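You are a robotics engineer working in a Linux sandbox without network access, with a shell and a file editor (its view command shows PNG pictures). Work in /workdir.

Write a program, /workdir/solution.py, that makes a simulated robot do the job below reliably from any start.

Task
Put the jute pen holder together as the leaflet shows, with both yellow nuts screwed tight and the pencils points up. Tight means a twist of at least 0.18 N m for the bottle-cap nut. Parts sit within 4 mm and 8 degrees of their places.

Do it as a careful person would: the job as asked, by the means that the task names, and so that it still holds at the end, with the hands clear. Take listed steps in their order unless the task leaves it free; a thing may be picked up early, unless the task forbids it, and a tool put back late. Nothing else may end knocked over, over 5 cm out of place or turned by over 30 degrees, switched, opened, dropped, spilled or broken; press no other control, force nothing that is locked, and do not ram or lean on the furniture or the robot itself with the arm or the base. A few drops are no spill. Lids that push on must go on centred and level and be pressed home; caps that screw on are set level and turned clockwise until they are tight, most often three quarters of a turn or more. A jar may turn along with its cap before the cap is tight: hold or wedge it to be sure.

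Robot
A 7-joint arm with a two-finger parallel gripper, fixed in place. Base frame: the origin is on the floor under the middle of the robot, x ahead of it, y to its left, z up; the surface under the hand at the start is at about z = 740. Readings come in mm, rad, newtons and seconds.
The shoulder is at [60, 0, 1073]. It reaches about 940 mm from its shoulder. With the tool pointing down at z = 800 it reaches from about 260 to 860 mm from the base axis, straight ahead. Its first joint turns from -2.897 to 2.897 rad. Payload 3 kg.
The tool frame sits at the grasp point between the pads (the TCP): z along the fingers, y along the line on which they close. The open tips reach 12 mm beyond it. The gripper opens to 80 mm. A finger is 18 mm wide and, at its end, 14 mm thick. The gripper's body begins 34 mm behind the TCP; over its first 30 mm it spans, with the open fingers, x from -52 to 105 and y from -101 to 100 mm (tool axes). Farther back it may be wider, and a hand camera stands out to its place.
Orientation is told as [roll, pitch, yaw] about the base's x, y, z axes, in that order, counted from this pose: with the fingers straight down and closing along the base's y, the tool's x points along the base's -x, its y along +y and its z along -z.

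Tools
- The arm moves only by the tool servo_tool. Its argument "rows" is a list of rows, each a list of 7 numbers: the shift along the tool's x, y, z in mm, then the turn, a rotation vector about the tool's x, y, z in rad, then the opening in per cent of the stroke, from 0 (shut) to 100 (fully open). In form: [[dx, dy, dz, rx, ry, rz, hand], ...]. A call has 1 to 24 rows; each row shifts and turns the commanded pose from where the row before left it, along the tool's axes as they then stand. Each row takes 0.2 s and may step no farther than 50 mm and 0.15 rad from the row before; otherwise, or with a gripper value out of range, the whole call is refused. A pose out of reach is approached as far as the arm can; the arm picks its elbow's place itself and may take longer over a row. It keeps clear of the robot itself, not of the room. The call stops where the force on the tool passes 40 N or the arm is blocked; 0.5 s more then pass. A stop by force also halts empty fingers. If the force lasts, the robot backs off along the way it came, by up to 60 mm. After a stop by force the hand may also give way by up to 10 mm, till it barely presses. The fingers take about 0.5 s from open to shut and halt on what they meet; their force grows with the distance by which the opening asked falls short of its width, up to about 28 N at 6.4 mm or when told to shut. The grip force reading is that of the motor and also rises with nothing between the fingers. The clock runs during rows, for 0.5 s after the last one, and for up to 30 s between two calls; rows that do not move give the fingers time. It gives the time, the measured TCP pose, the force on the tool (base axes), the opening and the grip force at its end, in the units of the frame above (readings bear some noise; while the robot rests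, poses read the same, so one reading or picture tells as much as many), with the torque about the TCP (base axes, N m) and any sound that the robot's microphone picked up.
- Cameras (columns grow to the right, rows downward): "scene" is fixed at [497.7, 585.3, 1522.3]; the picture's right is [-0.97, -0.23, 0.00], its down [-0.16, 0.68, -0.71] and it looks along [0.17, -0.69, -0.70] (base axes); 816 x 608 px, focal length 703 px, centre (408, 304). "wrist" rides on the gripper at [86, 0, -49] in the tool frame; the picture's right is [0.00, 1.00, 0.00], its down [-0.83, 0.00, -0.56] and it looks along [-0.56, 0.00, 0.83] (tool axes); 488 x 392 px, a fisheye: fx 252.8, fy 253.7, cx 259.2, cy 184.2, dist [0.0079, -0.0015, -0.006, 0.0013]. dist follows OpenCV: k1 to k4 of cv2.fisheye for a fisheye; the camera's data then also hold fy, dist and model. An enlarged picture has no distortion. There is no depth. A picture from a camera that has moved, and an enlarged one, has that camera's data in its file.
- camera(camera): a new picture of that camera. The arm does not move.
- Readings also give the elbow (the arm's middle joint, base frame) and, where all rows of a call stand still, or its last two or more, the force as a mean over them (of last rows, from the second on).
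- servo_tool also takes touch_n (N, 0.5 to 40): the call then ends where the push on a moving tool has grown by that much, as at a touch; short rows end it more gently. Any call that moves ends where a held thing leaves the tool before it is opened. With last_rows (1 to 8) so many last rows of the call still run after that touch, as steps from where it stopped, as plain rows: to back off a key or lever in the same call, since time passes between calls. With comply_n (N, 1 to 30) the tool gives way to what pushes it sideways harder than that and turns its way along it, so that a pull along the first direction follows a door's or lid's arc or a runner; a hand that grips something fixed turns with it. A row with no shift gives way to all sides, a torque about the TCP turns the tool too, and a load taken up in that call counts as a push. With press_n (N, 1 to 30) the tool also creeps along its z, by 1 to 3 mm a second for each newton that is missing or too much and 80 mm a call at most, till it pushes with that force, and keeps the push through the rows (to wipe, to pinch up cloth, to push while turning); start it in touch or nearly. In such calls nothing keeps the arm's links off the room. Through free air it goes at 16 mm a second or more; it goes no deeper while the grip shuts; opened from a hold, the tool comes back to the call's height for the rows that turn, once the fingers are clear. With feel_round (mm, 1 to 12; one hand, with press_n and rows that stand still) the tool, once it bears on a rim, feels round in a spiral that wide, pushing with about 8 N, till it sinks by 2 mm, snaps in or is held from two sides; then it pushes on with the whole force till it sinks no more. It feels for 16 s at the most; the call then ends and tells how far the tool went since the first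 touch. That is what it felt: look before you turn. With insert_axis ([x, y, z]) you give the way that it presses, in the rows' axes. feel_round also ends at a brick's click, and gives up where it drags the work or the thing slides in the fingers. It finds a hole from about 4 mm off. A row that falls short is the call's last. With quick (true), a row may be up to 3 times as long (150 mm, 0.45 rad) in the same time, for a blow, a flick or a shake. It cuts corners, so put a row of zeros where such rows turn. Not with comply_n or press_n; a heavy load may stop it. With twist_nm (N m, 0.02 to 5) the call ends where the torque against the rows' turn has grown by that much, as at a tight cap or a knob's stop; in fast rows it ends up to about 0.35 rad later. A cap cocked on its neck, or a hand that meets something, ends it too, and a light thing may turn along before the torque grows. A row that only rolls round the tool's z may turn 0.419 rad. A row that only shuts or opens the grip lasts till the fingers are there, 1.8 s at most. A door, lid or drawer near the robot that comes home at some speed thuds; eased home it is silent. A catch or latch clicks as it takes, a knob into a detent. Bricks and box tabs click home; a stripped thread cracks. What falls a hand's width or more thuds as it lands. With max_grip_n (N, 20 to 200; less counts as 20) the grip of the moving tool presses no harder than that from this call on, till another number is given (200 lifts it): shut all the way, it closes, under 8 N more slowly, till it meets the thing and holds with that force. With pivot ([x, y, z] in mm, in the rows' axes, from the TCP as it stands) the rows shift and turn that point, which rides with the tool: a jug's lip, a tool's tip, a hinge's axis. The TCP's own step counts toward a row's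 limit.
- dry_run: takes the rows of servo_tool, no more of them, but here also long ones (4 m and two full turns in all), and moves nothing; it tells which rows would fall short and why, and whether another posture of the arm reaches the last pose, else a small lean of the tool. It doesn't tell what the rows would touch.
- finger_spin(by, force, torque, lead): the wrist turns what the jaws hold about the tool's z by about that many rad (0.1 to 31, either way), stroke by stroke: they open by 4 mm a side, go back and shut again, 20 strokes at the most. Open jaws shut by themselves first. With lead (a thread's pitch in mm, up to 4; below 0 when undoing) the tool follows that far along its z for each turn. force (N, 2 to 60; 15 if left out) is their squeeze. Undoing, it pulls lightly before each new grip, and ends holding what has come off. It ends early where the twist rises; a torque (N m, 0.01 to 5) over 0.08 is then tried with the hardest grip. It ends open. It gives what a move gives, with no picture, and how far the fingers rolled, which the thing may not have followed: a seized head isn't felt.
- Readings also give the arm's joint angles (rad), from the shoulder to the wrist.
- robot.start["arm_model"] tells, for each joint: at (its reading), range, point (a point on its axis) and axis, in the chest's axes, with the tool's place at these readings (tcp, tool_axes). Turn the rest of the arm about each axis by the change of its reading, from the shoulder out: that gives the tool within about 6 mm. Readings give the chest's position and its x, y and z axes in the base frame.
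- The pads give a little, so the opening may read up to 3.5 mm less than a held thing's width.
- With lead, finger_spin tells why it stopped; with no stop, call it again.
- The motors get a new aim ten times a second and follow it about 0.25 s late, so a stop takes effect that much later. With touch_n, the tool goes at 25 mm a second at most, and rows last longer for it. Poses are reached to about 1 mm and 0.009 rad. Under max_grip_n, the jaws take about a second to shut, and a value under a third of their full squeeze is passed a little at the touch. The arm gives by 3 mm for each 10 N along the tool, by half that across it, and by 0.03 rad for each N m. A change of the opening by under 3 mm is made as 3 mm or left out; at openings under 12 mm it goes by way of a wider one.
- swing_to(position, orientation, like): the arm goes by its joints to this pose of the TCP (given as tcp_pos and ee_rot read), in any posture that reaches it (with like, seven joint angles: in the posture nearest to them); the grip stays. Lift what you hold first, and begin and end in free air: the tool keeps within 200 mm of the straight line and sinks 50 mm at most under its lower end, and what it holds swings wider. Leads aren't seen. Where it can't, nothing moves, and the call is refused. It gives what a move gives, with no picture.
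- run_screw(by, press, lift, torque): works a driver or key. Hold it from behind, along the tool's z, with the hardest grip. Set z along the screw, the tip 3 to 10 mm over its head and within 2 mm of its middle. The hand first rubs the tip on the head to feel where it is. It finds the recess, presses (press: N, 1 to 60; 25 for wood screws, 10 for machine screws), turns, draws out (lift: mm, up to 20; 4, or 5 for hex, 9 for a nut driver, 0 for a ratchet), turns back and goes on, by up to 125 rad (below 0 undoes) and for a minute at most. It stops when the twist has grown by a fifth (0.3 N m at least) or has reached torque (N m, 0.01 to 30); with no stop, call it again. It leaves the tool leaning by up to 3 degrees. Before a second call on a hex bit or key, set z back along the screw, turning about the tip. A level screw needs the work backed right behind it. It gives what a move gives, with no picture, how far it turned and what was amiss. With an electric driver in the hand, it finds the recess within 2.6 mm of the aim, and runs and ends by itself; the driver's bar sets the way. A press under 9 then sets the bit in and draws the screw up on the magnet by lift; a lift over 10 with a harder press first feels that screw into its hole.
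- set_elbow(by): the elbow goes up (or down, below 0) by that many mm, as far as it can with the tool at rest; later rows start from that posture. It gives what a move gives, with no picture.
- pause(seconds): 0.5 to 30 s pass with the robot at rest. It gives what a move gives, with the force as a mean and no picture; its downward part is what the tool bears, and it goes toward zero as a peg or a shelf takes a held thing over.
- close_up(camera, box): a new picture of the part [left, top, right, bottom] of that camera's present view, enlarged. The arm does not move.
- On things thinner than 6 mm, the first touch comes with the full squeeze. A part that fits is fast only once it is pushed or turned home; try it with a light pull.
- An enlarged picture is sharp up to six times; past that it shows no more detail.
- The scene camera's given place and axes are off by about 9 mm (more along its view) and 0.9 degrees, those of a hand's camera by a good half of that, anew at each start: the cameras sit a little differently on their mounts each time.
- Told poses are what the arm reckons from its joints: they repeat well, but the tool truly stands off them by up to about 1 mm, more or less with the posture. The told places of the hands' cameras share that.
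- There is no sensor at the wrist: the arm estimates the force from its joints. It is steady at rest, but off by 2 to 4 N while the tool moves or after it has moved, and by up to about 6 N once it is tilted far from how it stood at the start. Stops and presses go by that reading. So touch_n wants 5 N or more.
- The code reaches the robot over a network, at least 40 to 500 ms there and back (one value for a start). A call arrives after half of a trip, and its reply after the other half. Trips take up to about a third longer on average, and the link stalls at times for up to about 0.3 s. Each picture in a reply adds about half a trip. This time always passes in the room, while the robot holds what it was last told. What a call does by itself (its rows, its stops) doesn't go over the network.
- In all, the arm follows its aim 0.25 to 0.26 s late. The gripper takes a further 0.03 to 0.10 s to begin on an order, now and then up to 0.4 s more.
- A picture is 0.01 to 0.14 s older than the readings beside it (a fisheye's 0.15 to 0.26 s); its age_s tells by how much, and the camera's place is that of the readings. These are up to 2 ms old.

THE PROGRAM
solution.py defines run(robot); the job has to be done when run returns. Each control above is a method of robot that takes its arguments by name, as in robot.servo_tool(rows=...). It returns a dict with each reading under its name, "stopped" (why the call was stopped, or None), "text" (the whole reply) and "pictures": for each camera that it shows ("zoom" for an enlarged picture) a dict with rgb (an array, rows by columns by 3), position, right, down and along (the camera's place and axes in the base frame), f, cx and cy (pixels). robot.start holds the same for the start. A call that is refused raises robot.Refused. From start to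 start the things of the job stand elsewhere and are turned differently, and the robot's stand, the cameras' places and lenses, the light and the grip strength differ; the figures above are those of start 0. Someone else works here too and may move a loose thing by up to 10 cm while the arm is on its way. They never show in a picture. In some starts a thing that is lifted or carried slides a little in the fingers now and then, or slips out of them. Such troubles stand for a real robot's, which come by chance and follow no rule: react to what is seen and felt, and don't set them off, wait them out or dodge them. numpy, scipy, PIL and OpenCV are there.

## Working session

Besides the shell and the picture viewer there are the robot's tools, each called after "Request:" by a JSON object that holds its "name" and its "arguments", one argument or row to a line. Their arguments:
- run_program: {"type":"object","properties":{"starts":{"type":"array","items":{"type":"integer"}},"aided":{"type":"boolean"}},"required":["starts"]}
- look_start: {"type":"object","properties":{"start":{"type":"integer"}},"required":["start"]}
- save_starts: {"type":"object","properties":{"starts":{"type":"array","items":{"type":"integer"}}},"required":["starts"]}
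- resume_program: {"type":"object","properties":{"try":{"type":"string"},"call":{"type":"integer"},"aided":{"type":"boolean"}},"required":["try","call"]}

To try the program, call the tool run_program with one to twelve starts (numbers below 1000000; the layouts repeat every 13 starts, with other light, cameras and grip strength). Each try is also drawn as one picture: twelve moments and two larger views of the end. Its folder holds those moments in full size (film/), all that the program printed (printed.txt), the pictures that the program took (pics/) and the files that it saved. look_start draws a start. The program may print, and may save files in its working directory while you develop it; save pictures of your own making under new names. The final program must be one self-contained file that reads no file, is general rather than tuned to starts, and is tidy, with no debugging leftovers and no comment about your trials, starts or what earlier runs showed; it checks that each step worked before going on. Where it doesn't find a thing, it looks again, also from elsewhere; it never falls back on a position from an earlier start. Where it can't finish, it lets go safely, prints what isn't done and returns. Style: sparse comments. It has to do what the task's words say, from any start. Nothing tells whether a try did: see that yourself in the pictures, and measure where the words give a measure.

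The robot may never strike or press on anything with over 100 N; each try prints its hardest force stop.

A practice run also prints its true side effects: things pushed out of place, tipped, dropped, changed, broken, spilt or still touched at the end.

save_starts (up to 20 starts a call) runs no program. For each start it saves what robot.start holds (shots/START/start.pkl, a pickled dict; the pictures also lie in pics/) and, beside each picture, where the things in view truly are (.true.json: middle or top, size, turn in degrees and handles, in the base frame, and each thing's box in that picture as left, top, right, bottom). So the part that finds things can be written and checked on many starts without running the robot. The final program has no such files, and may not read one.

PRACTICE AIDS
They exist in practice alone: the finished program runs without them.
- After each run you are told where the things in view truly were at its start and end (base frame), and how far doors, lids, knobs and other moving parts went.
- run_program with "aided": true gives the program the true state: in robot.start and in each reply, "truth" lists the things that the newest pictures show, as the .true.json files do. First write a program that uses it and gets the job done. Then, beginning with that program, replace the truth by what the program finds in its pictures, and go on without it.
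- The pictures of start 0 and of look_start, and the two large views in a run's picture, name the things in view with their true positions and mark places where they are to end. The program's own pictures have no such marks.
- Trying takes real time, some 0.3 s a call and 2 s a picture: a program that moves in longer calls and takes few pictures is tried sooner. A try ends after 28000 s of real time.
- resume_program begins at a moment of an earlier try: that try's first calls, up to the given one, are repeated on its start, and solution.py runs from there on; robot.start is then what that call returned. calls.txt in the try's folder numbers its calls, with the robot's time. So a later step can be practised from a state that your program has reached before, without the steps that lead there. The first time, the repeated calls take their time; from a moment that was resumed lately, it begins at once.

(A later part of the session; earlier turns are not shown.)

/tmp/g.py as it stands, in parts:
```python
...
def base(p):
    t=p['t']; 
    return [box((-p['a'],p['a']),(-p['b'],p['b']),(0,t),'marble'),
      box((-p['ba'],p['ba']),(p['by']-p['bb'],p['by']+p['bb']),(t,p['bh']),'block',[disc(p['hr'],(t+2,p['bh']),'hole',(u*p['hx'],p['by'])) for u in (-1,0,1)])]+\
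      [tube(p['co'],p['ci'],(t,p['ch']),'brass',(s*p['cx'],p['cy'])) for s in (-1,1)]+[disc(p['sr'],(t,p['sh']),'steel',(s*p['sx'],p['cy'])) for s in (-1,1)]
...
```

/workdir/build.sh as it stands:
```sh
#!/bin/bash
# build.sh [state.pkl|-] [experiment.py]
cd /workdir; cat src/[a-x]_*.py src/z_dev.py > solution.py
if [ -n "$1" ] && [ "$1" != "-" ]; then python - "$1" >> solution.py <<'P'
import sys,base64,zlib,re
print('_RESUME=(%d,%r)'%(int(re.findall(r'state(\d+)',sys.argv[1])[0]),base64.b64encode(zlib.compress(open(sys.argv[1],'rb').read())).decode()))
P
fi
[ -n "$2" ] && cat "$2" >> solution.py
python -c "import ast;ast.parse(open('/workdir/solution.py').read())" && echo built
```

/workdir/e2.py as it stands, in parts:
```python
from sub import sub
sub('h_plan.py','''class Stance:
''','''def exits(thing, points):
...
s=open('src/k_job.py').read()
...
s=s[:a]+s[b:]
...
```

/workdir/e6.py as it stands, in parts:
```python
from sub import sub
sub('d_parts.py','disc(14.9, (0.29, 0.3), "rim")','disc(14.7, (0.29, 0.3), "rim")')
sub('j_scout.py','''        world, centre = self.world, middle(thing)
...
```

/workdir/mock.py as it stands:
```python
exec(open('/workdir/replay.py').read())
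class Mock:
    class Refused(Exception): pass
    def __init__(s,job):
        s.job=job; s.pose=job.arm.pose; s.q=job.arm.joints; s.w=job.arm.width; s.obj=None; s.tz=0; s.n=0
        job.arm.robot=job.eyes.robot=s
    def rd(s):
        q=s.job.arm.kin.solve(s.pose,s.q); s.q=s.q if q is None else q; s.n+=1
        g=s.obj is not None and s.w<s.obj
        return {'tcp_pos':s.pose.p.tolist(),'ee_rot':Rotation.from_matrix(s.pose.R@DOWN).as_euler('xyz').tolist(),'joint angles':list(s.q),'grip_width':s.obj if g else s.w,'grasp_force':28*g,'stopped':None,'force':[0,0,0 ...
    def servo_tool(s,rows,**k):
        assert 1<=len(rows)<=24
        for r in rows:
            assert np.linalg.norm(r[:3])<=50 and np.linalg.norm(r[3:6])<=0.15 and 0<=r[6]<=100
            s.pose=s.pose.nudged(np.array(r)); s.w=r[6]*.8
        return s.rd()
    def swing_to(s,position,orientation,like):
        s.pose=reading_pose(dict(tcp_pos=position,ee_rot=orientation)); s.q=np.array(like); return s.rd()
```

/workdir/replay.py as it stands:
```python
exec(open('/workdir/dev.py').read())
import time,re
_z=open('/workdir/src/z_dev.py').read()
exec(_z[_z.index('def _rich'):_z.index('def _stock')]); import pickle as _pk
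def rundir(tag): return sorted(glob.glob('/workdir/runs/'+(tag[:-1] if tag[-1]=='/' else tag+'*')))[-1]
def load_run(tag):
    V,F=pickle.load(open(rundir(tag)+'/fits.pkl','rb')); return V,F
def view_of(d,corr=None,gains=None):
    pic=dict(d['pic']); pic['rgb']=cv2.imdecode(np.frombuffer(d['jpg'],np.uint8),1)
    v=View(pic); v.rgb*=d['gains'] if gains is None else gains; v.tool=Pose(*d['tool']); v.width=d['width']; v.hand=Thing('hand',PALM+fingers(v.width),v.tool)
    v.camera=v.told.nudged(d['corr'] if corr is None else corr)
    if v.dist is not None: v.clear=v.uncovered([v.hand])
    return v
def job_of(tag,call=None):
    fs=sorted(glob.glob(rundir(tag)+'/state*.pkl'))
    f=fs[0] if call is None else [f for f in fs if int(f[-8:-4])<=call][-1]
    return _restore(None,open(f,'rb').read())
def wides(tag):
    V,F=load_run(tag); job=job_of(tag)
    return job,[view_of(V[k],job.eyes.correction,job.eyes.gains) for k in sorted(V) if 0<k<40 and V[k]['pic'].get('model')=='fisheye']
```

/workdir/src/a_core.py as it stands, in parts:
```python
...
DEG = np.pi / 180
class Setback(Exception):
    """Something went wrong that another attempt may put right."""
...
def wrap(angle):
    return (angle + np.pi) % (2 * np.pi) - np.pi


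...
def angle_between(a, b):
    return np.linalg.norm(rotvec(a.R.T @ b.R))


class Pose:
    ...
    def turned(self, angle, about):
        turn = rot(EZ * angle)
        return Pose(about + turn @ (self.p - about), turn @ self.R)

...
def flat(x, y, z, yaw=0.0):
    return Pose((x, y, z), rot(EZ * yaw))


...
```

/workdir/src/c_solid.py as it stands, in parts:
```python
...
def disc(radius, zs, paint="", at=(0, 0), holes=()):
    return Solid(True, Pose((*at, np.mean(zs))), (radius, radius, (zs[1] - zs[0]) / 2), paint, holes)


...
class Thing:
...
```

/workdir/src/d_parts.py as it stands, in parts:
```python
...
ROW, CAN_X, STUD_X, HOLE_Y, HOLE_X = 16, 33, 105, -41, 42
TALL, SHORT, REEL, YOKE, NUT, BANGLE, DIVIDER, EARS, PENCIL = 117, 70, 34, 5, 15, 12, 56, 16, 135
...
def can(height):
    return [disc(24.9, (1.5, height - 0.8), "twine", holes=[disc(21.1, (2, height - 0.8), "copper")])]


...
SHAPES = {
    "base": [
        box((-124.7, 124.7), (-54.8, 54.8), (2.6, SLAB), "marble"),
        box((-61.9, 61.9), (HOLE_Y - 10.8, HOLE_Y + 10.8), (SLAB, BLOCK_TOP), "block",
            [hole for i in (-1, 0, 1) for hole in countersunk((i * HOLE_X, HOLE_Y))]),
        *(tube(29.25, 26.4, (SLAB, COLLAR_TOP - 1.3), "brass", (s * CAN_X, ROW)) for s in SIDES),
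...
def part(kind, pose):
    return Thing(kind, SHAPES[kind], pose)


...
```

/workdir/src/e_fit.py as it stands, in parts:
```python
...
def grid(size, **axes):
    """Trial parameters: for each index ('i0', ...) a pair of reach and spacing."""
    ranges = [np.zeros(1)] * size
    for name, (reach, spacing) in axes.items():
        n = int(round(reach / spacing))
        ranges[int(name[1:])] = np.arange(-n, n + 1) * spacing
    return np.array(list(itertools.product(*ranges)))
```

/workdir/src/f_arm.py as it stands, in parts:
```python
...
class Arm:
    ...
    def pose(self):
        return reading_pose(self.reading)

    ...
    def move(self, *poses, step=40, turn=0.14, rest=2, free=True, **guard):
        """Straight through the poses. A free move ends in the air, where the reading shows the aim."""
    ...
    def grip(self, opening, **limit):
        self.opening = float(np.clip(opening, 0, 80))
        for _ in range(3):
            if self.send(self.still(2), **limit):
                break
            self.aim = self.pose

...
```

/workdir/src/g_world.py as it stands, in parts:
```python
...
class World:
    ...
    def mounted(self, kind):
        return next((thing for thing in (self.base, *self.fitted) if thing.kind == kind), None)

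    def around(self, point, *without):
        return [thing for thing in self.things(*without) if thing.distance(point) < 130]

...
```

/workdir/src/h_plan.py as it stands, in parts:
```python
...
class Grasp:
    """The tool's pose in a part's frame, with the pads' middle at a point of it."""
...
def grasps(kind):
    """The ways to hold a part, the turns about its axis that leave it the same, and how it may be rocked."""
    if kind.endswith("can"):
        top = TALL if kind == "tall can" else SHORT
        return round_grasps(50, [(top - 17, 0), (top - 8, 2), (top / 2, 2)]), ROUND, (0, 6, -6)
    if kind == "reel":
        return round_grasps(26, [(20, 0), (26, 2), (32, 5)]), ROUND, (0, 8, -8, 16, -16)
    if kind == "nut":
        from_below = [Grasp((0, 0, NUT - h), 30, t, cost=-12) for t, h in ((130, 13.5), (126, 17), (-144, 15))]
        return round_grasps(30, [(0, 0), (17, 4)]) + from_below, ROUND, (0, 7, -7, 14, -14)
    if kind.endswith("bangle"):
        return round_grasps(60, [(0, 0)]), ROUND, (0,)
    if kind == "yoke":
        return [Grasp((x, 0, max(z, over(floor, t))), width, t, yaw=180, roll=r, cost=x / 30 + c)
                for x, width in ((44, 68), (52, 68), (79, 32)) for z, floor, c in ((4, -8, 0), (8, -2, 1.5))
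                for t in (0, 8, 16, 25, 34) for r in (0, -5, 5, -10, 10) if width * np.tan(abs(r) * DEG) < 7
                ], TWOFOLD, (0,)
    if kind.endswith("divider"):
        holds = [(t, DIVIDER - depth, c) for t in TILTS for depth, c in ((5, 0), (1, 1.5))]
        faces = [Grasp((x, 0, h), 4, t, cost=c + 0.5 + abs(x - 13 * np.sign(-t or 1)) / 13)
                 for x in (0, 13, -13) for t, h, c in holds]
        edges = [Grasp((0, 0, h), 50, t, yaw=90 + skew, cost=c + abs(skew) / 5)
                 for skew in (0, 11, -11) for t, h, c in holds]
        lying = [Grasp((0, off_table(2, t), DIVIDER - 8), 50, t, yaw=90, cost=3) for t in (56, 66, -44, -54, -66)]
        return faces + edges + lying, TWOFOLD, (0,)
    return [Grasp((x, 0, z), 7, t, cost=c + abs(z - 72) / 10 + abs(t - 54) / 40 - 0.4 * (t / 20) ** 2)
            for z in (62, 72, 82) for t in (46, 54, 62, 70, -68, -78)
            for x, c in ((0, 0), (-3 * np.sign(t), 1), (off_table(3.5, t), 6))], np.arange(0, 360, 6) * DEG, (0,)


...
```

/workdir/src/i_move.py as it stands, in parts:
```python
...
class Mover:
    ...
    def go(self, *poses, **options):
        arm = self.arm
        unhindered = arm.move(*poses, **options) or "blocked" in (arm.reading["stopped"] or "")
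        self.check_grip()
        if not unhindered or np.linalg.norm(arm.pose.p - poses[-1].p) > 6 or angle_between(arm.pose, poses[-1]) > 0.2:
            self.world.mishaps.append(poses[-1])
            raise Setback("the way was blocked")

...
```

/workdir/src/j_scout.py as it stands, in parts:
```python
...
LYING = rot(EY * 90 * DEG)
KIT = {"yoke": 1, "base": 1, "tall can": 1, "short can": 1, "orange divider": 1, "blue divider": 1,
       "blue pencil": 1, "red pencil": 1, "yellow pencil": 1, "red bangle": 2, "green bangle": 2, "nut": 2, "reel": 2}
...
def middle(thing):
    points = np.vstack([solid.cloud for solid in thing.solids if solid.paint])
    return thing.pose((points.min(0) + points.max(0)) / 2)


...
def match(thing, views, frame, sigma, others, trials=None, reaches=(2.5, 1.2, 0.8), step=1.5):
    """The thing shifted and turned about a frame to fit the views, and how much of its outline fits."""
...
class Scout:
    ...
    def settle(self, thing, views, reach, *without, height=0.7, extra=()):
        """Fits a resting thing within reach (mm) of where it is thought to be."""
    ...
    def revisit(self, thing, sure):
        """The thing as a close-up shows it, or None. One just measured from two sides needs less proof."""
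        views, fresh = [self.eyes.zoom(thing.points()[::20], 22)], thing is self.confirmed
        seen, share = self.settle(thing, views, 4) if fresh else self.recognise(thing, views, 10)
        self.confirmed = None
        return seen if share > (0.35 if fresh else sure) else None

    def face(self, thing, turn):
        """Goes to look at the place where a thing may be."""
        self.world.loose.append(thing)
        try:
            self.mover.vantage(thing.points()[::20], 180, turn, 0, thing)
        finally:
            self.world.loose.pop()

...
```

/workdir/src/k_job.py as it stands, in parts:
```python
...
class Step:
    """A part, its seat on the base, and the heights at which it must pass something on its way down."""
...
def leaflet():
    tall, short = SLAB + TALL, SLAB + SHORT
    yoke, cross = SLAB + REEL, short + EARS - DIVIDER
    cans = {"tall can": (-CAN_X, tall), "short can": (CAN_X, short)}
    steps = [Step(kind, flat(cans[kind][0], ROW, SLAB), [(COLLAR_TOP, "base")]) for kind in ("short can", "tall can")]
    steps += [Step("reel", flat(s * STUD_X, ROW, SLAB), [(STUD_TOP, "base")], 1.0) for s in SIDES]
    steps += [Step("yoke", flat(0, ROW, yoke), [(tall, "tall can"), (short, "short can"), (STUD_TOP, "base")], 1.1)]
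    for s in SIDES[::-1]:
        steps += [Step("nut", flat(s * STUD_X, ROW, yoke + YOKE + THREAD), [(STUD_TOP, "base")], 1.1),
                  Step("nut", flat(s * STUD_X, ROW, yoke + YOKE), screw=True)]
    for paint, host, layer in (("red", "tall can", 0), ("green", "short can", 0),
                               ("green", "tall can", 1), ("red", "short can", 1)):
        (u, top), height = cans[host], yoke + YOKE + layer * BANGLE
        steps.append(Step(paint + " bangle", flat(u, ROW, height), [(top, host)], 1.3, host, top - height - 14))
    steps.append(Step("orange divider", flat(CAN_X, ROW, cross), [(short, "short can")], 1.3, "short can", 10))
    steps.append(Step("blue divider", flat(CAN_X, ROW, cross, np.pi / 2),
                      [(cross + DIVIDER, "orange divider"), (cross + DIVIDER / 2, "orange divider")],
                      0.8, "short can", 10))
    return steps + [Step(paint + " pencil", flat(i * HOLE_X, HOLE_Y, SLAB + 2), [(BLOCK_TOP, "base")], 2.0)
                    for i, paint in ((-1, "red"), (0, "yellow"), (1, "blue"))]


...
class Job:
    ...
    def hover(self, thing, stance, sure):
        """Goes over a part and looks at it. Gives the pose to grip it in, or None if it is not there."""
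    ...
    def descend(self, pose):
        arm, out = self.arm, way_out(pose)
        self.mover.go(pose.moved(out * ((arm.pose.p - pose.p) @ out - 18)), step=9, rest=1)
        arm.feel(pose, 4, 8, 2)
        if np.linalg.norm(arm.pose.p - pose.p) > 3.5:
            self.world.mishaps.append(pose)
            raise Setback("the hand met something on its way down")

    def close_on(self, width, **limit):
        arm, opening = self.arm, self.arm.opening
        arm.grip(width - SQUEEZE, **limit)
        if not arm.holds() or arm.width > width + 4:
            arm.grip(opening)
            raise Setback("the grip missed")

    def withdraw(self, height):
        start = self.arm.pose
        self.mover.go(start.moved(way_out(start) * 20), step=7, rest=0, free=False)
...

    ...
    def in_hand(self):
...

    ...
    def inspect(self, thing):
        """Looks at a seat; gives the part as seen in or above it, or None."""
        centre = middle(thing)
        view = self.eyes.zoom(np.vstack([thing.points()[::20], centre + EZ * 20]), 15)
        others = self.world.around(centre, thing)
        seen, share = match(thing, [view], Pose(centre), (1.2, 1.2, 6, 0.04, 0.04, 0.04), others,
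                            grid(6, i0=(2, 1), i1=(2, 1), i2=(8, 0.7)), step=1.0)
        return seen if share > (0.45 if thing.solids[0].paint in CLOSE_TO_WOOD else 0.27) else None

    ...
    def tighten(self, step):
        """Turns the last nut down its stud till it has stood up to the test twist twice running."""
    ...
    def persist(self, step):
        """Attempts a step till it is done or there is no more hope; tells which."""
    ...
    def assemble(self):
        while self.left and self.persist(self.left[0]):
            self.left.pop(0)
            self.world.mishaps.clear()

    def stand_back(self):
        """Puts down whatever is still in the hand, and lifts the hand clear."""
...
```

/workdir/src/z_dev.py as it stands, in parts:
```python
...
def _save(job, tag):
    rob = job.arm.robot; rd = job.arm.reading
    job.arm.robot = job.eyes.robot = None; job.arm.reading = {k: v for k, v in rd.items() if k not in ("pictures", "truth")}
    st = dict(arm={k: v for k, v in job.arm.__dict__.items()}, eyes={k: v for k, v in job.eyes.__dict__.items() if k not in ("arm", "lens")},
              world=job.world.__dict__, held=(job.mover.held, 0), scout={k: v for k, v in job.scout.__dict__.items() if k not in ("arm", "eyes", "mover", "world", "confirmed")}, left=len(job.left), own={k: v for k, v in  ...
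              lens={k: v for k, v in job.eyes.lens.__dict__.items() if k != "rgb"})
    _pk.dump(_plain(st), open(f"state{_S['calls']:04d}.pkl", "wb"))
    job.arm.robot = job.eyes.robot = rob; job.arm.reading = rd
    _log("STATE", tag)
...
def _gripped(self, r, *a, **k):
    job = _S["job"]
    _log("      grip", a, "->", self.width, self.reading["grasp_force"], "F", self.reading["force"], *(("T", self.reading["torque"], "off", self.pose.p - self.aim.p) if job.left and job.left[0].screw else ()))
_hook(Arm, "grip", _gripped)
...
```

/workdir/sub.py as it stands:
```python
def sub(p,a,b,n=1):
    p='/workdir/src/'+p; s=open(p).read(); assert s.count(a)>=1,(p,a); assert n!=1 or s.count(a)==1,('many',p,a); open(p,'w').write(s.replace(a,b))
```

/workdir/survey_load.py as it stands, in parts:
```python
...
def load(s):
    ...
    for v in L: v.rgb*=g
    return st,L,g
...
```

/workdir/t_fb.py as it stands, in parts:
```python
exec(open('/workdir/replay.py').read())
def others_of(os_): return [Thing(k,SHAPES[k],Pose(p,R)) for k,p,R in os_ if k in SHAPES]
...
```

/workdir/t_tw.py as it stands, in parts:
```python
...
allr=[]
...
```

```bash
cd /workdir && cat src/g_world.py; cat > t_div2.py <<'E'
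exec(open('/workdir/replay.py').read())
def others_of(os_): return [Thing(k,SHAPES[k],Pose(p,R)) for k,p,R in os_ if k in SHAPES]
out=[]
for d in sorted(sum((glob.glob('runs/'+t+'*') for t in sys.argv[1:]),[])):
    try: V,F=pickle.load(open(d+'/fits.pkl','rb'))
    except Exception: continue
    fs=[f for f in F if f[1]=='blue divider' and tuple(f[4])[:3]==(1.2,1.2,6)]
    if not fs: continue
    call,kind,(p,R),(fp,fR),sigma,others,a,k=fs[-1]
    v=view_of(V[call]); blue=part(kind,Pose(p,R)); oth=others_of(others)+[blue]; s=d[5:].replace('_start','/')
    for name in ('blue divider','orange divider'):
        th=[o for o in oth if o.kind==name][0]
        seen,sh=match(th,[v],Pose(middle(th)),(1.5,1.5,1,0.02,0.02,0.3),[o for o in oth if o is not th],grid(6,i0=(2,1),i1=(2,1),i5=(0.45,0.025)),step=1.0)
        s+=f' {sh:.2f} {np.degrees(wrap(seen.pose.yaw-th.pose.yaw)):.1f}'
    out.append(s)
print(' | '.join(out))
E
OMP_NUM_THREADS=1 python t_div2.py 023 024 026 034
```

```text
# ---------------------------------------------------------------- what stands where

class Skyline:
    """How high things stand at and near each place."""

    def __init__(self, points, table, walls):
        self.walls = walls
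        heights = np.full((400, 400), float(table))
        np.maximum.at(heights, self.cells(points), points[:, 2])
        self.heights = ndimage.maximum_filter(heights, 7)

    @staticmethod
    def cells(points):
        return tuple(np.clip(points[:, :2] // 6 + 200, 0, 399).astype(int).T)

    def headroom(self, points):
        return (points[:, 2] - self.heights[self.cells(points)]).min()

    def room(self, points):
        return min([self.headroom(points)] + [wall.distance(points).min() - 8 for wall in self.walls])


class World:
    def __init__(self, table):
        self.table = table
        self.base, self.middle = None, np.array([450.0, 0.0, table])
        self.loose, self.fitted, self.fixed, self.walls = [], [], [], []
        self.clutter = self.bare = np.zeros((0, 2))
        self.mishaps = []

    def things(self, *without):
        everything = [self.base, *self.fitted, *self.loose, *self.fixed]
        return [thing for thing in everything if thing and thing not in without]

    def mounted(self, kind):
        return next((thing for thing in (self.base, *self.fitted) if thing.kind == kind), None)

    def around(self, point, *without):
        return [thing for thing in self.things(*without) if thing.distance(point) < 130]

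    def move_base(self, pose):
        shift = pose * self.base.pose.inv()
        for thing in (self.base, *self.fitted):
            thing.pose = shift * thing.pose

    def unclutter(self, *things):
        """What has been recognised is no longer clutter."""
        places = np.column_stack([self.clutter, np.full(len(self.clutter), self.table)])
        self.clutter = self.clutter[np.min([thing.distance(places) for thing in things], 0) > 16]

    def obstacles(self, point, *without, reach=300):
        """Points of what surely stands near a point, and of how low and how high unknown things may stand."""
        layers = [np.column_stack([self.clutter, np.full(len(self.clutter), self.table + h)]) for h in (24, 53)]
        things = [thing for thing in self.things(*without) + self.walls if thing not in without]
        known = np.vstack([np.zeros((0, 3)), *(thing.points() for thing in things)])
        return [p[np.linalg.norm(p[:, :2] - point[:2], axis=1) < reach] for p in (known, *layers)]

    def skyline(self, *without):
        points = np.vstack(self.obstacles(np.zeros(3), *self.walls, *without, reach=np.inf))
        return Skyline(points, self.table, self.walls)

    def arm_room(self, limbs):
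        """How far the arm keeps from whatever stands tall."""
        tall = [thing for thing in self.things() if thing.kind.endswith(("leaflet", "can", "pencil"))
                and thing.pose.lean < 1]
        return min([100] + [thing.distance(limbs).min() - ARM_RADIUS for thing in self.walls + tall])

    def ill_luck(self, tool):
        """How often the hand has been blocked on its way to about this pose."""
        return sum(np.linalg.norm((tool.p - other.p)[:2]) < 25 and angle_between(tool, other) < 0.25
                   for other in self.mishaps)

    def hidden(self, eye, points, *without):
        """The share of these points that other things hide."""
        away = np.reshape(points, (-1, 3)) - eye
        return np.mean(cast(self.things(*without), eye, unit(away))[0] < np.linalg.norm(away, axis=1) - 3)

    def free_spot(self, thing, shoulder):
        """A bare place on the table that is easy to reach and has room for the thing."""
        near, needed = thing.pose.p, 160 if thing.kind == "yoke" else 105
        taken = np.vstack(self.obstacles(near, thing, reach=np.inf))[:, :2]
        places = np.column_stack([self.bare, np.full(len(self.bare), self.table)])
        room = np.min([cKDTree(taken).query(self.bare)[0], *(wall.distance(places) - 110 for wall in self.walls)], 0)
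        radius = np.linalg.norm(self.bare - shoulder[:2], axis=1)
        cost = np.linalg.norm(self.bare - near[:2], axis=1) + 5 * np.maximum(np.abs(radius - 550) - 120, 0)
        return places[(cost + 0.5 * np.maximum(needed - room, 0) ** 2).argmin()]
023/52 0.43 0.4 0.81 -0.2 | 023/53 0.59 0.1 0.72 0.1 | 023/55 0.36 -0.4 0.81 -0.4 | 023/56 0.38 0.3 0.75 1.0 | 023/57 0.54 -0.4 0.66 -0.2 | 023/59 0.44 -1.7 0.78 -2.3 | 023/62 0.37 0.0 0.72 -1.0 | 023/63 0.44 0.0 0.68 -1.4 | 023/64 0.42 -5.1 0.72 -5.0 | 024/65 0.33 0.1 0.77 0.2 | 024/66 0.45 0.1 0.53 1.2 | 024/67 0.44 0.2 0.72 -0.8 | 024/68 0.88 1.5 0.88 -1.3 | 024/69 0.46 -0.0 0.89 -0.3 | 024/70 0.43 0.2 0.78 0.1 | 024/72 0.48 0.4 0.79 -1.4 | 024/74 0.36 -0.0 0.59 -0.2 | 024/76 0.78 0.4 0.71 -0.2 | 026/77 0.41 -0.1 0.77 0.1 | 026/78 0.53 0.2 0.82 0.0 | 026/79 0.41 -0.1 0.79 0.1 | 026/80 0.44 0.0 0.83 0.6 | 026/81 0.78 -0.0 0.68 -0.3 | 026/82 0.35 0.6 0.79 1.4 | 026/83 0.45 -1.1 0.80 -1.3 | 026/84 0.34 0.3 0.79 0.7 | 026/86 0.57 0.4 0.77 0.3 | 026/87 0.39 -0.1 0.59 -0.3 | 026/88 0.33 0.8 0.67 0.3 | 034/210 0.44 0.0 0.79 -0.8 | 034/222 0.46 -5.2 0.64 -10.3 | 034/254 0.47 -0.2 0.76 0.4 | 034/256 0.41 -0.2 0.62 -0.5 | 034/257 0.30 0.2 0.68 1.2 | 034/263 0.57 0.2 0.80 -0.3 | 034/268 0.45 0.1 0.57 0.1 | 034/292 0.30 0.2 0.80 1.4 | 034/303 0.41 0.3 0.67 2.5 | 034/309 0.32 -0.0 0.78 0.3 | 034/318 0.87 0.4 0.91 1.3 | 034/85 0.91 0.0 0.80 -0.0
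```

```bash
cd /workdir && grep -n "screw" src/*.py x_*.py an.py t_tw.py | cut -c1-170; grep -n "18 *-" src/z_dev.py x_*.py mock.py | cut -c1-120; sed -n 1,137p src/c_solid.py | grep -n -A22 "def cloud"
```

```text
src/k_job.py:8:    def __init__(self, kind, seat, gates=(), play=1.3, host=None, drop=0, screw=False, cost=0):
src/k_job.py:10:        self.play, self.host, self.drop, self.screw, self.cost = play, host, drop, screw, cost
src/k_job.py:14:        return ("tighten the " if self.screw else "fit the ") + self.kind
src/k_job.py:26:                  Step("nut", flat(s * STUD_X, ROW, yoke + YOKE), screw=True)]
src/k_job.py:360:            if np.linalg.norm(off) < 4 and angle_between(seen.pose, thing.pose) < 0.12 and off[2] * step.screw < 2.2:
src/k_job.py:378:    # ------------------------------------------------------------ screwing
src/k_job.py:436:        if step.screw:
src/z_dev.py:142:    _log("      grip", a, "->", self.width, self.reading["grasp_force"], "F", self.reading["force"], *(("T", self.reading["torque"], "off", self.pose.p -
x_drop.py:8:    if self.left[0].screw: return
src/z_dev.py:97:    job.left = leaflet()[18 - st["left"]:]; job.__dict__.update(st["own"])
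x_drop.py:9:    i=18-len(self.left); rng=_D['rng']
72:    def cloud(self):
73-        step = 3 if self.half.max() < 140 else 10
74-        x, y, z = (np.linspace(-h, h, int(2 * h / step) + 2) for h in self.half)
75-        if self.round:
76-            r = self.half[0]
77-            turns = np.linspace(0, 2 * np.pi, int(2 * np.pi * r / step) + 6, endpoint=False)
78-            polar = [(r, h) for h in z] + [(a, h) for a in np.arange(r - step, 0, -step) for h in z[[0, -1]]]
79-            points = np.vstack([np.column_stack([a * np.cos(turns), a * np.sin(turns), h + 0 * turns])
80-                                for a, h in polar])
81-        else:
82-            faces = (x[[0, -1]], y, z), (x, y[[0, -1]], z), (x, y, z[[0, -1]])
83-            points = np.vstack([np.stack(np.meshgrid(*face), -1).reshape(-1, 3) for face in faces])
84-        points = self.pose(points)
85-        return points[self.distance(points) < 0.1]
86-
87-    def distance(self, points):
88-        x, y, z = np.abs(self.pose.coordinates(points))
89-        a, b, c = self.half
90-        gaps = np.array([np.hypot(x, y) - b, z - c] if self.round else [x - a, y - b, z - c])
91-        distance = np.sqrt((np.maximum(gaps, 0) ** 2).sum(0)) + np.minimum(gaps.max(0), 0)
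92-        for hole in self.holes:
93-            if hole.half[0] > 15:
94-                distance = np.maximum(distance, hole.half[0] - np.hypot(*hole.pose.coordinates(points)[:2]))
```

```bash
cd /workdir && python - <<'E'
from sub import sub
sub('d_parts.py','''    return [disc(24.9, (1.5, height - 0.8), "twine", holes=[disc(21.1, (2, height - 0.8), "copper")])]''',
'''    """Hollow only as far down as there is light enough to see."""
    return [disc(24.9, (1.5, height - 0.8), "twine", holes=[disc(21.1, (height - 14, height - 0.8), "copper")])]''')
sub('k_job.py','''host=None, drop=0, screw=False, cost=0):''','''host=None, drop=0, verb="fit", cost=0):''')
sub('k_job.py','''self.drop, self.screw, self.cost = play, host, drop, screw, cost''','''self.drop, self.verb, self.cost = play, host, drop, verb, cost''')
sub('k_job.py','''        return ("tighten the " if self.screw else "fit the ") + self.kind''','''        return f"{self.verb} the {self.kind}"''')
sub('k_job.py','''screw=True)]''','''verb="tighten")]''')
sub('k_job.py','''    steps.append(Step("orange divider", flat(CAN_X, ROW, cross), [(short, "short can")], 1.3, "short can", 10))
    steps.append(Step("blue divider", flat(CAN_X, ROW, cross, np.pi / 2),
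                      [(cross + DIVIDER, "orange divider"), (cross + DIVIDER / 2, "orange divider")],
                      0.8, "short can", 10))
''','''    slot = [(cross + DIVIDER, "orange divider"), (cross + DIVIDER / 2, "orange divider")]
    dividers = [Step("orange divider", flat(CAN_X, ROW, cross), [(short, "short can")], 1.3, "short can", 10),
                Step("blue divider", flat(CAN_X, ROW, cross, np.pi / 2), slot, 0.8, "short can", 10)]
    steps += dividers + [Step(step.kind, step.seat, verb="straighten") for step in dividers * 2]
''')
sub('k_job.py','''            if np.linalg.norm(off) < 4 and angle_between(seen.pose, thing.pose) < 0.12 and off[2] * step.screw < 2.2:
''','''            low = off[2] < 2.2 or step.verb != "tighten"
            if low and np.linalg.norm(off) < 4 and angle_between(seen.pose, thing.pose) < 0.12:
''')
sub('k_job.py','''        if step.screw:
            return self.tighten(step)
''','''        if step.verb == "tighten":
            return self.tighten(step)
        if step.verb == "straighten":
            return self.straighten(step)
''')
sub('k_job.py','''    # ------------------------------------------------------------ screwing
''','''    def straighten(self, step):
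        """A divider lies loose on the rim. Tells whether it is square to the base, and else turns it back."""
        thing, seat = self.world.mounted(step.kind), self.world.base.pose * step.seat
        seen = self.scout.revisit(thing, 0.35)
        if not seen:
            step.detours += 1
            self.scout.face(thing, 70 * (step.detours - 1))
            raise Setback(f"the {step.kind} is not to be seen")
        thing.pose = seen.pose
        if abs(np.sin(thing.pose.yaw - seat.yaw)) < 4 * DEG:
            return True
        plan = self.plan(thing, step)
        pose = plan and self.hover(thing, plan[1], 0.35)
        if not pose:
            raise Setback(f"the {step.kind} cannot be gripped where it is")
        self.descend(pose)
        self.close_on(plan[0].width)
        skew = np.arctan(np.tan(thing.pose.yaw - seat.yaw))
        self.mover.go(self.arm.pose.turned(-skew, thing.pose.p), turn=0.03)
        thing.pose = thing.pose.turned(-skew, thing.pose.p)
        self.arm.grip(max(plan[1].opening, 13))
        self.withdraw(50)
        return False

    # ------------------------------------------------------------ screwing
''')
sub('k_job.py','''        while self.left and self.persist(self.left[0]):
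            self.left.pop(0)
            self.world.mishaps.clear()
''','''        for step in list(self.left):
            if self.persist(step):
                self.left.remove(step)
            elif step.verb != "straighten":
                break
            self.world.mishaps.clear()
''')
sub('h_plan.py','''        faces = [Grasp((x, 0, h), 4, t, cost=c + 0.5 + abs(x - 13 * np.sign(-t or 1)) / 13)
                 for x in (0, 13, -13) for t, h, c in holds]''','''        faces = [Grasp((x, 0, h), 4, t, cost=c + 0.5 + abs(x - 13 * np.sign(-t or 1)) / 13 + 3 * (abs(x) > 13))
                 for x in (0, 13, -13, 19, -19) for t, h, c in holds]''')
sub('z_dev.py','job.left[0].screw','job.left[0].verb == "tighten"')
sub('z_dev.py','''job.left = leaflet()[18 - st["left"]:]; ''','''job.left = leaflet()[st["done"] if "done" in st else 18 - st["left"]:]; ''')
sub('z_dev.py','''left=len(job.left), own''','''done=len(leaflet()) - len(job.left), own''')
E
sed -i 's/self.left\[0\].screw/self.left[0].verb!="fit"/; s/i=18-len/i=22-len/' x_drop.py; grep -n "def turned" -A4 src/a_core.py; cat dev.py | head -12; OMP_NUM_THREADS=1 python t_div2.py 026 034
```

```text
72:    def turned(self, angle, about):
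73-        turn = rot(EZ * angle)
74-        return Pose(about + turn @ (self.p - about), turn @ self.R)
75-
76-    def nudged(self, d):
import pickle, sys, glob, json
sys.path.insert(0,'/workdir')
from mont import mont
for f in sorted(glob.glob('/workdir/src/[a-x]_*.py')): exec(compile(open(f).read(),f,'exec'))
def bgr(v): return np.ascontiguousarray(np.clip(v.rgb if hasattr(v,'rgb') else v,0,255).astype(np.uint8)[...,::-1])
def start(s): return pickle.load(open(f'/workdir/shots/{s}/start.pkl','rb'))
def mount_of(st): return reading_pose(st).inv()*View(st['pictures']['wrist']).told
np.set_printoptions(precision=3,suppress=True,linewidth=170)
def draw(view,camera,thing,others=(),im=None,step=2.0):
    im=bgr(view) if im is None else im
    o=Outline(view,camera,thing,others,step)
    if len(o.uv):
026/77 0.71 -0.1 0.78 0.1 | 026/78 0.86 0.2 0.82 0.0 | 026/79 0.67 -0.1 0.80 0.1 | 026/80 0.71 0.0 0.83 0.6 | 026/81 0.85 -0.0 0.69 0.2 | 026/82 0.57 0.5 0.79 1.4 | 026/83 0.79 -1.1 0.80 -1.2 | 026/84 0.57 0.2 0.79 0.7 | 026/86 0.80 0.4 0.78 0.4 | 026/87 0.67 -0.2 0.52 -0.2 | 026/88 0.57 0.8 0.74 0.2 | 034/210 0.69 0.0 0.78 -0.8 | 034/222 0.77 -5.2 0.64 -10.3 | 034/254 0.73 -0.2 0.76 0.6 | 034/256 0.66 -0.2 0.63 -0.6 | 034/257 0.50 0.3 0.70 1.1 | 034/263 0.79 0.2 0.81 -0.3 | 034/268 0.82 0.1 0.76 0.1 | 034/292 0.54 0.2 0.80 1.4 | 034/303 0.72 0.4 0.69 2.5 | 034/309 0.60 -0.0 0.78 0.3 | 034/318 0.87 0.4 0.91 1.3 | 034/85 0.91 0.0 0.80 -0.0
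```

```bash
cd /workdir && cat > x_str.py <<'E'
_LIM=[6,2600]
def _experiment(job):
    job.left=[s for s in job.left if 'pencil' not in s.kind]
    job.assemble(); job.stand_back()
E
./build.sh runs/034_start222/state0539.pkl x_str.py
```

```text
built
```

Request:
{"name": "resume_program", "arguments": {
  "try": "034_start222",
  "call": 539,
  "aided": true
}}

```text
start 222: the program ran to its end; ended at 893 s after 28 calls; force stops 0; side effects: none; picture: runs/036_start222/film.png
truly, at the start (base frame, mm): marble pen holder base middle [281.0, -543.0, 773.0], turned 176.0 degrees; tall twine-wound can middle [551.0, -402.0, 798.0], turned 43.0 degrees; short twine-wound can middle [478.0, -555.0, 775.0], turned -91.0 degrees; white cotton reel middle [353.0, -367.0, 757.0], turned 56.0 degrees; white cotton reel middle [553.0, -591.0, 757.0], turned 168.0 degrees; plywood yoke middle [278.0, -686.0, 758.0], turned 178.0 degrees; red bangle middle [113.0, -444.0, 746.0], turned -2.0 degrees; green bangle middle [68.0, -548.0, 746.0], turned 11.0 degrees; green bangle middle [-15.0, -701.0, 746.0], turned -96.0 degrees; red bangle middle [129.0, -315.0, 746.0], turned 60.0 degrees; orange divider middle [485.0, -658.0, 772.0], turned 178.0 degrees; blue divider middle [483.0, -702.0, 772.0], turned 178.0 degrees; red colouring pencil middle [60.0, -653.0, 758.0], turned 88.0 degrees; yellow colouring pencil middle [59.0, -688.0, 758.0], turned -92.0 degrees; blue colouring pencil middle [62.0, -616.0, 758.0], turned -92.0 degrees; bottle-cap nut middle [264.0, -408.0, 747.0], turned 65.0 degrees
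truly, at the end (base frame, mm): marble pen holder base middle [282.0, -543.0, 773.0], turned 176.0 degrees; tall twine-wound can middle [314.0, -560.0, 816.0], turned 19.0 degrees; short twine-wound can middle [246.0, -556.0, 793.0], turned -118.0 degrees; white cotton reel middle [385.0, -565.0, 775.0], turned 61.0 degrees; white cotton reel middle [176.0, -552.0, 775.0], turned -135.0 degrees; plywood yoke middle [280.0, -559.0, 794.0], turned 176.0 degrees; red bangle middle [247.0, -555.0, 815.0], turned -66.0 degrees; green bangle middle [247.0, -556.0, 803.0], turned -13.0 degrees; green bangle middle [314.0, -560.0, 815.0], turned 0.0 degrees; red bangle middle [314.0, -559.0, 803.0], turned 76.0 degrees; orange divider middle [246.0, -556.0, 816.0], turned 177.0 degrees; blue divider middle [247.0, -556.0, 816.0], turned -94.0 degrees; red colouring pencil middle [60.0, -653.0, 758.0], turned 88.0 degrees; yellow colouring pencil middle [59.0, -688.0, 758.0], turned -92.0 degrees; blue colouring pencil middle [62.0, -616.0, 758.0], turned -92.0 degrees; bottle-cap nut middle [176.0, -552.0, 804.0], turned 44.0 degrees
calls 567 clock 893.1 left 0 setbacks 0
```

```bash
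cd /workdir && grep -v "truth err\|STATE\|sh 0.[0-2]" $(ls -d runs/*start222 | tail -1)/log.txt | cut -c1-150
```

```text
[ 539    0.0] === STEP straighten the orange divider [33. 16. 48.]
[ 540    0.0]     fit orange divider sh 0.63 d [-1.38  0.36  0.04] deg [  0.   -0.  -10.3] 0.1s
[ 540    0.0]     fit orange divider sh 0.33 d [ 9.97  2.52 -0.04] deg [ -0.    0.  -10.3] 0.1s
[ 545  863.5]     fit orange divider sh 0.77 d [-0.11  0.07 -0.03] deg [ 0.  0. -0.] 0.1s
[ 547  867.8]       move ok err [ 0.72 -0.55  0.08] mrad [ 5. -3. -1.] F [0.4, -1.8, 3.0] touch
[ 548  869.0]       grip (-10,) -> 3.5 33.8 F [0.7, -1.6, 2.0]
[ 550  872.5]       grip (18,) -> 17.5 0.1 F [0.6, -1.4, 1.6]
[ 552  875.2] === STEP straighten the orange divider [33. 16. 48.]
[ 553  875.2]     fit orange divider sh 0.67 d [-0.27 -0.4   0.  ] deg [-0.   0.   0.6] 0.1s
[ 553  875.2]     fit orange divider sh 0.41 d [-1.73 -1.34 -0.02] deg [ 0.  -0.   0.9] 0.1s
[ 553  875.2] === STEP straighten the blue divider [33. 16. 48.]
[ 554  875.2]     fit blue divider   sh 0.89 d [-1.21  0.15 -0.08] deg [ 0.  -0.  -4.4] 0.1s
[ 556  878.5]     fit blue divider   sh 0.89 d [0.09 0.32 0.09] deg [-0.  -0.  -0.1] 0.1s
[ 558  882.3]       move ok err [-0.27 -0.08  0.34] mrad [ 3. -0.  1.] F [0.6, 0.0, 2.5] touch
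[ 559  883.5]       grip (36,) -> 49.0 33.9 F [0.6, 0.0, 1.4]
[ 561  886.3]       grip (64,) -> 64.0 0.1 F [0.1, 0.1, -0.4]
[ 563  888.8] === STEP straighten the blue divider [33. 16. 48.]
[ 564  888.8]     fit blue divider   sh 0.89 d [0.34 0.26 0.08] deg [ 0.  -0.  -0.3] 0.1s
[ 564  888.8] === STEP straighten the orange divider [33. 16. 48.]
[ 565  888.8]     fit orange divider sh 0.76 d [ 0.65  0.55 -0.03] deg [-0.  0. -0.] 0.1s
[ 565  888.8] === STEP straighten the blue divider [33. 16. 48.]
[ 566  888.8]     fit blue divider   sh 0.89 d [-0.05 -0.02 -0.02] deg [ 0. -0. -0.] 0.1s
[ 567  893.1]       move ok err [-0.4  0.3  0.3] mrad [0. 0. 0.] F [0.2, -1.3, 0.6] touch
```

```bash
cd /workdir && grep "STEP fit the blue div" runs/034_start309/log.txt runs/034_start318/log.txt; cat > x_str2.py <<'E'
_LIM=[8,2600]
_low=Job.lower; _N=[]
def _l(self,step,stance):
    _low(self,step,stance)
    if not _N:
        _N.append(1); p=self.arm.pose; c=self.in_hand().pose.p
        self.arm.move(p.turned(0.2,c),p.turned(0.4,c),turn=0.05); self.arm.move(p.turned(0.2,c),p.turned(0.1,c),turn=0.05)
Job.lower=_l
def _experiment(job):
    job.left=[s for s in job.left if 'pencil' not in s.kind]
    job.assemble(); job.stand_back()
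E
./build.sh runs/034_start309/state0$(grep "STEP fit the blue div" runs/034_start309/log.txt | head -1 | cut -c3-5).pkl x_str2.py
```

```text
runs/034_start309/log.txt:[ 510  862.0] === STEP fit the blue divider [33. 16. 48.]
runs/034_start318/log.txt:[ 553  865.0] === STEP fit the blue divider [33. 16. 48.]
built
```

Request:
{"name": "resume_program", "arguments": {
  "try": "034_start309",
  "call": 510,
  "aided": true
}}

```text
start 309: the program ran to its end; ended at 953 s after 59 calls; force stops 0; side effects: none; picture: runs/037_start309/film.png
truly, at the start (base frame, mm): marble pen holder base middle [713.0, 172.0, 773.0], turned -94.0 degrees; tall twine-wound can middle [779.0, 463.0, 798.0], turned -134.0 degrees; short twine-wound can middle [672.0, 370.0, 775.0], turned -139.0 degrees; white cotton reel middle [712.0, 465.0, 757.0], turned 104.0 degrees; white cotton reel middle [490.0, 102.0, 757.0], turned 65.0 degrees; plywood yoke middle [843.0, 174.0, 758.0], turned -90.0 degrees; red bangle middle [531.0, 211.0, 746.0], turned 150.0 degrees; green bangle middle [643.0, -58.0, 746.0], turned 71.0 degrees; green bangle middle [579.0, 96.0, 746.0], turned -2.0 degrees; red bangle middle [500.0, -89.0, 746.0], turned 122.0 degrees; orange divider middle [805.0, 379.0, 772.0], turned -90.0 degrees; blue divider middle [849.0, 379.0, 772.0], turned -90.0 degrees; red colouring pencil middle [820.0, -46.0, 758.0], turned -180.0 degrees; yellow colouring pencil middle [854.0, -45.0, 758.0], turned 0.0 degrees; blue colouring pencil middle [782.0, -46.0, 758.0], turned 0.0 degrees; bottle-cap nut middle [522.0, 457.0, 747.0], turned -154.0 degrees
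truly, at the end (base frame, mm): marble pen holder base middle [712.0, 173.0, 773.0], turned -94.0 degrees; tall twine-wound can middle [732.0, 204.0, 816.0], turned -107.0 degrees; short twine-wound can middle [725.0, 139.0, 793.0], turned -157.0 degrees; white cotton reel middle [720.0, 68.0, 775.0], turned 120.0 degrees; white cotton reel middle [737.0, 277.0, 775.0], turned 101.0 degrees; plywood yoke middle [728.0, 171.0, 794.0], turned -94.0 degrees; red bangle middle [726.0, 139.0, 815.0], turned 76.0 degrees; green bangle middle [731.0, 204.0, 815.0], turned 96.0 degrees; green bangle middle [726.0, 140.0, 803.0], turned -67.0 degrees; red bangle middle [732.0, 204.0, 803.0], turned 148.0 degrees; orange divider middle [726.0, 138.0, 816.0], turned -94.0 degrees; blue divider middle [725.0, 138.0, 816.0], turned -4.0 degrees; red colouring pencil middle [820.0, -46.0, 758.0], turned -180.0 degrees; yellow colouring pencil middle [854.0, -45.0, 758.0], turned 0.0 degrees; blue colouring pencil middle [782.0, -46.0, 758.0], turned 0.0 degrees; bottle-cap nut middle [720.0, 67.0, 804.0], turned 109.0 degrees
calls 569 clock 952.9 left 0 setbacks 0
```

```bash
cd /workdir && grep -v "truth err\|STATE\|sh 0.[0-2]" $(ls -d runs/*start309 | tail -1)/log.txt | cut -c1-150 | tail -n +18
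```

```text
[ 534  901.1]     fit orange divider sh 0.80 d [0.56 0.74 0.04] deg [-0.2  0.2  0.2] 0.1s
[ 534  901.1]   sight (76.0, 'orange divider') foot 84.3 offset [0.56 0.74 0.  ]
[ 537  906.5]       move ok err [-0.24 -0.07  0.06] mrad [ 1. -6.  1.] F [0.2, -0.3, 1.6] touch
[ 538  906.5]     fit blue divider   sh 0.68 d [-0.   -0.03  0.02] deg [-0.  0. -0.] 0.2s
[ 538  906.5]   passed foot 69.1
[ 539  908.6]       move ok err [-0.4  -0.3   0.28] mrad [ 0.  2. -1.] F [0.3, -0.1, 2.5] touch
[ 540  910.3]       move ok err [ 0.5  -0.4   0.98] mrad [-0. -2.  0.] F [1.2, -0.6, 3.9] touch
[ 540  910.3]   lowered foot 48.0 F [1.2, -0.6, 3.9]
[ 543  916.9]       grip (58,) -> 58.4 0.0 F [0.2, -0.2, 0.2]
[ 551  925.8]     fit base           sh 0.92 d [-0.17 -0.01  0.09] deg [-0.   0.   0.1] 0.3s
[ 552  925.8]     fit blue divider   sh 0.32 d [-0.11  0.64 -0.49] deg [-0.4 -0.2  2.4] 0.2s
[ 552  925.8]   traced True
[ 552  925.8] === STEP straighten the orange divider [33. 16. 48.]
[ 553  925.8]     fit orange divider sh 0.47 d [-1.04 -0.32 -0.13] deg [-0.  -0.   0.5] 0.1s
[ 553  925.8]     fit orange divider sh 0.35 d [ 0.56 -9.33 -0.03] deg [-0.   0.   4.8] 0.1s
[ 553  925.8] === STEP straighten the blue divider [33. 16. 48.]
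[ 554  925.8]     fit blue divider   sh 0.84 d [ 0.78 -0.41  0.08] deg [-0.  -0.   5.4] 0.1s
[ 558  933.7]     fit blue divider   sh 0.64 d [-0.36  0.09  0.2 ] deg [ 0.  -0.   0.1] 0.1s
[ 560  939.3]       move ok err [-0.42 -0.02 -0.5 ] mrad [-8.  3. -3.] F [0.0, -0.8, 1.6] touch
[ 561  940.6]       grip (36,) -> 49.5 26.7 F [0.0, -0.6, 1.6]
[ 563  943.7]       grip (64,) -> 64.4 0.0 F [0.8, -0.2, 1.3]
[ 565  946.4] === STEP straighten the blue divider [33. 16. 48.]
[ 566  946.4]     fit blue divider   sh 0.64 d [-0.62 -0.49  0.06] deg [ 0. -0.  0.] 0.1s
[ 566  946.4]     fit blue divider   sh 0.32 d [-11.78 -13.86   0.02] deg [ 0. -0.  0.] 0.1s
[ 566  946.4] === STEP straighten the orange divider [33. 16. 48.]
[ 567  946.4]     fit orange divider sh 0.81 d [ 0.78 -0.47  0.  ] deg [ 0.  -0.   0.4] 0.1s
[ 567  946.4] === STEP straighten the blue divider [33. 16. 48.]
[ 568  946.4]     fit blue divider   sh 0.63 d [ 0.03 -0.01  0.  ] deg [ 0. -0. -0.] 0.1s
[ 569  952.9]       move ok err [ 0.7 -0.6 -0.4] mrad [0. 0. 0.] F [1.2, -1.3, -2.2] touch
```

```bash
cd /workdir && python - <<'E'
from sub import sub
sub('k_job.py','''    dividers = [Step("orange divider", flat(CAN_X, ROW, cross), [(short, "short can")], 1.3, "short can", 10),
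                Step("blue divider", flat(CAN_X, ROW, cross, np.pi / 2), slot, 0.8, "short can", 10)]
    steps += dividers + [Step(step.kind, step.seat, verb="straighten") for step in dividers * 2]
''','''    orange = Step("orange divider", flat(CAN_X, ROW, cross), [(short, "short can")], 1.3, "short can", 10)
    blue = Step("blue divider", flat(CAN_X, ROW, cross, np.pi / 2), slot, 0.8, "short can", 10)
    for step, checked in ((orange, [orange]), (blue, [orange, blue, orange])):
        steps += [step, *(Step(other.kind, other.seat, verb="straighten") for other in checked)]
''')
sub('k_job.py','''        others = self.world.around(centre, thing)
        seen, share = match(thing, [view], Pose(centre), (1.2, 1.2, 6''','''        others = self.world.around(centre, thing)
        if thing.kind.endswith("divider"):
            thing.pose = Pose(thing.pose.p, self.scout.settle(thing, [view], 14)[0].pose.R)
        seen, share = match(thing, [view], Pose(centre), (1.2, 1.2, 6''')
E
sed -i 's/p.turned(0.2,c),p.turned(0.1,c),turn=0.05)/p.turned(0.3,c),p.turned(0.2,c),turn=0.05)/; s/p.turned(0.2,c),p.turned(0.4,c)/p.turned(0.3,c),p.turned(0.55,c)/' x_str2.py; ./build.sh runs/034_start309/state0510.pkl x_str2.py
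```

```text
built
```

Request:
{"name": "resume_program", "arguments": {
  "try": "034_start309",
  "call": 510,
  "aided": true
}}

```text
start 309: the program ran to its end; ended at 993 s after 79 calls; force stops 0; side effects: none; picture: runs/038_start309/film.png
truly, at the start (base frame, mm): marble pen holder base middle [713.0, 172.0, 773.0], turned -94.0 degrees; tall twine-wound can middle [779.0, 463.0, 798.0], turned -134.0 degrees; short twine-wound can middle [672.0, 370.0, 775.0], turned -139.0 degrees; white cotton reel middle [712.0, 465.0, 757.0], turned 104.0 degrees; white cotton reel middle [490.0, 102.0, 757.0], turned 65.0 degrees; plywood yoke middle [843.0, 174.0, 758.0], turned -90.0 degrees; red bangle middle [531.0, 211.0, 746.0], turned 150.0 degrees; green bangle middle [643.0, -58.0, 746.0], turned 71.0 degrees; green bangle middle [579.0, 96.0, 746.0], turned -2.0 degrees; red bangle middle [500.0, -89.0, 746.0], turned 122.0 degrees; orange divider middle [805.0, 379.0, 772.0], turned -90.0 degrees; blue divider middle [849.0, 379.0, 772.0], turned -90.0 degrees; red colouring pencil middle [820.0, -46.0, 758.0], turned -180.0 degrees; yellow colouring pencil middle [854.0, -45.0, 758.0], turned 0.0 degrees; blue colouring pencil middle [782.0, -46.0, 758.0], turned 0.0 degrees; bottle-cap nut middle [522.0, 457.0, 747.0], turned -154.0 degrees
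truly, at the end (base frame, mm): marble pen holder base middle [712.0, 173.0, 773.0], turned -94.0 degrees; tall twine-wound can middle [732.0, 204.0, 816.0], turned -107.0 degrees; short twine-wound can middle [725.0, 138.0, 793.0], turned -162.0 degrees; white cotton reel middle [720.0, 68.0, 775.0], turned 120.0 degrees; white cotton reel middle [737.0, 277.0, 775.0], turned 101.0 degrees; plywood yoke middle [728.0, 171.0, 794.0], turned -94.0 degrees; red bangle middle [724.0, 139.0, 815.0], turned 76.0 degrees; green bangle middle [731.0, 204.0, 815.0], turned 96.0 degrees; green bangle middle [725.0, 139.0, 803.0], turned -66.0 degrees; red bangle middle [732.0, 204.0, 803.0], turned 148.0 degrees; orange divider middle [724.0, 138.0, 816.0], turned -95.0 degrees; blue divider middle [725.0, 137.0, 816.0], turned -4.0 degrees; red colouring pencil middle [820.0, -46.0, 758.0], turned -180.0 degrees; yellow colouring pencil middle [854.0, -45.0, 758.0], turned 0.0 degrees; blue colouring pencil middle [782.0, -46.0, 758.0], turned 0.0 degrees; bottle-cap nut middle [720.0, 67.0, 804.0], turned 109.0 degrees
calls 589 clock 992.5 left 0 setbacks 0
```

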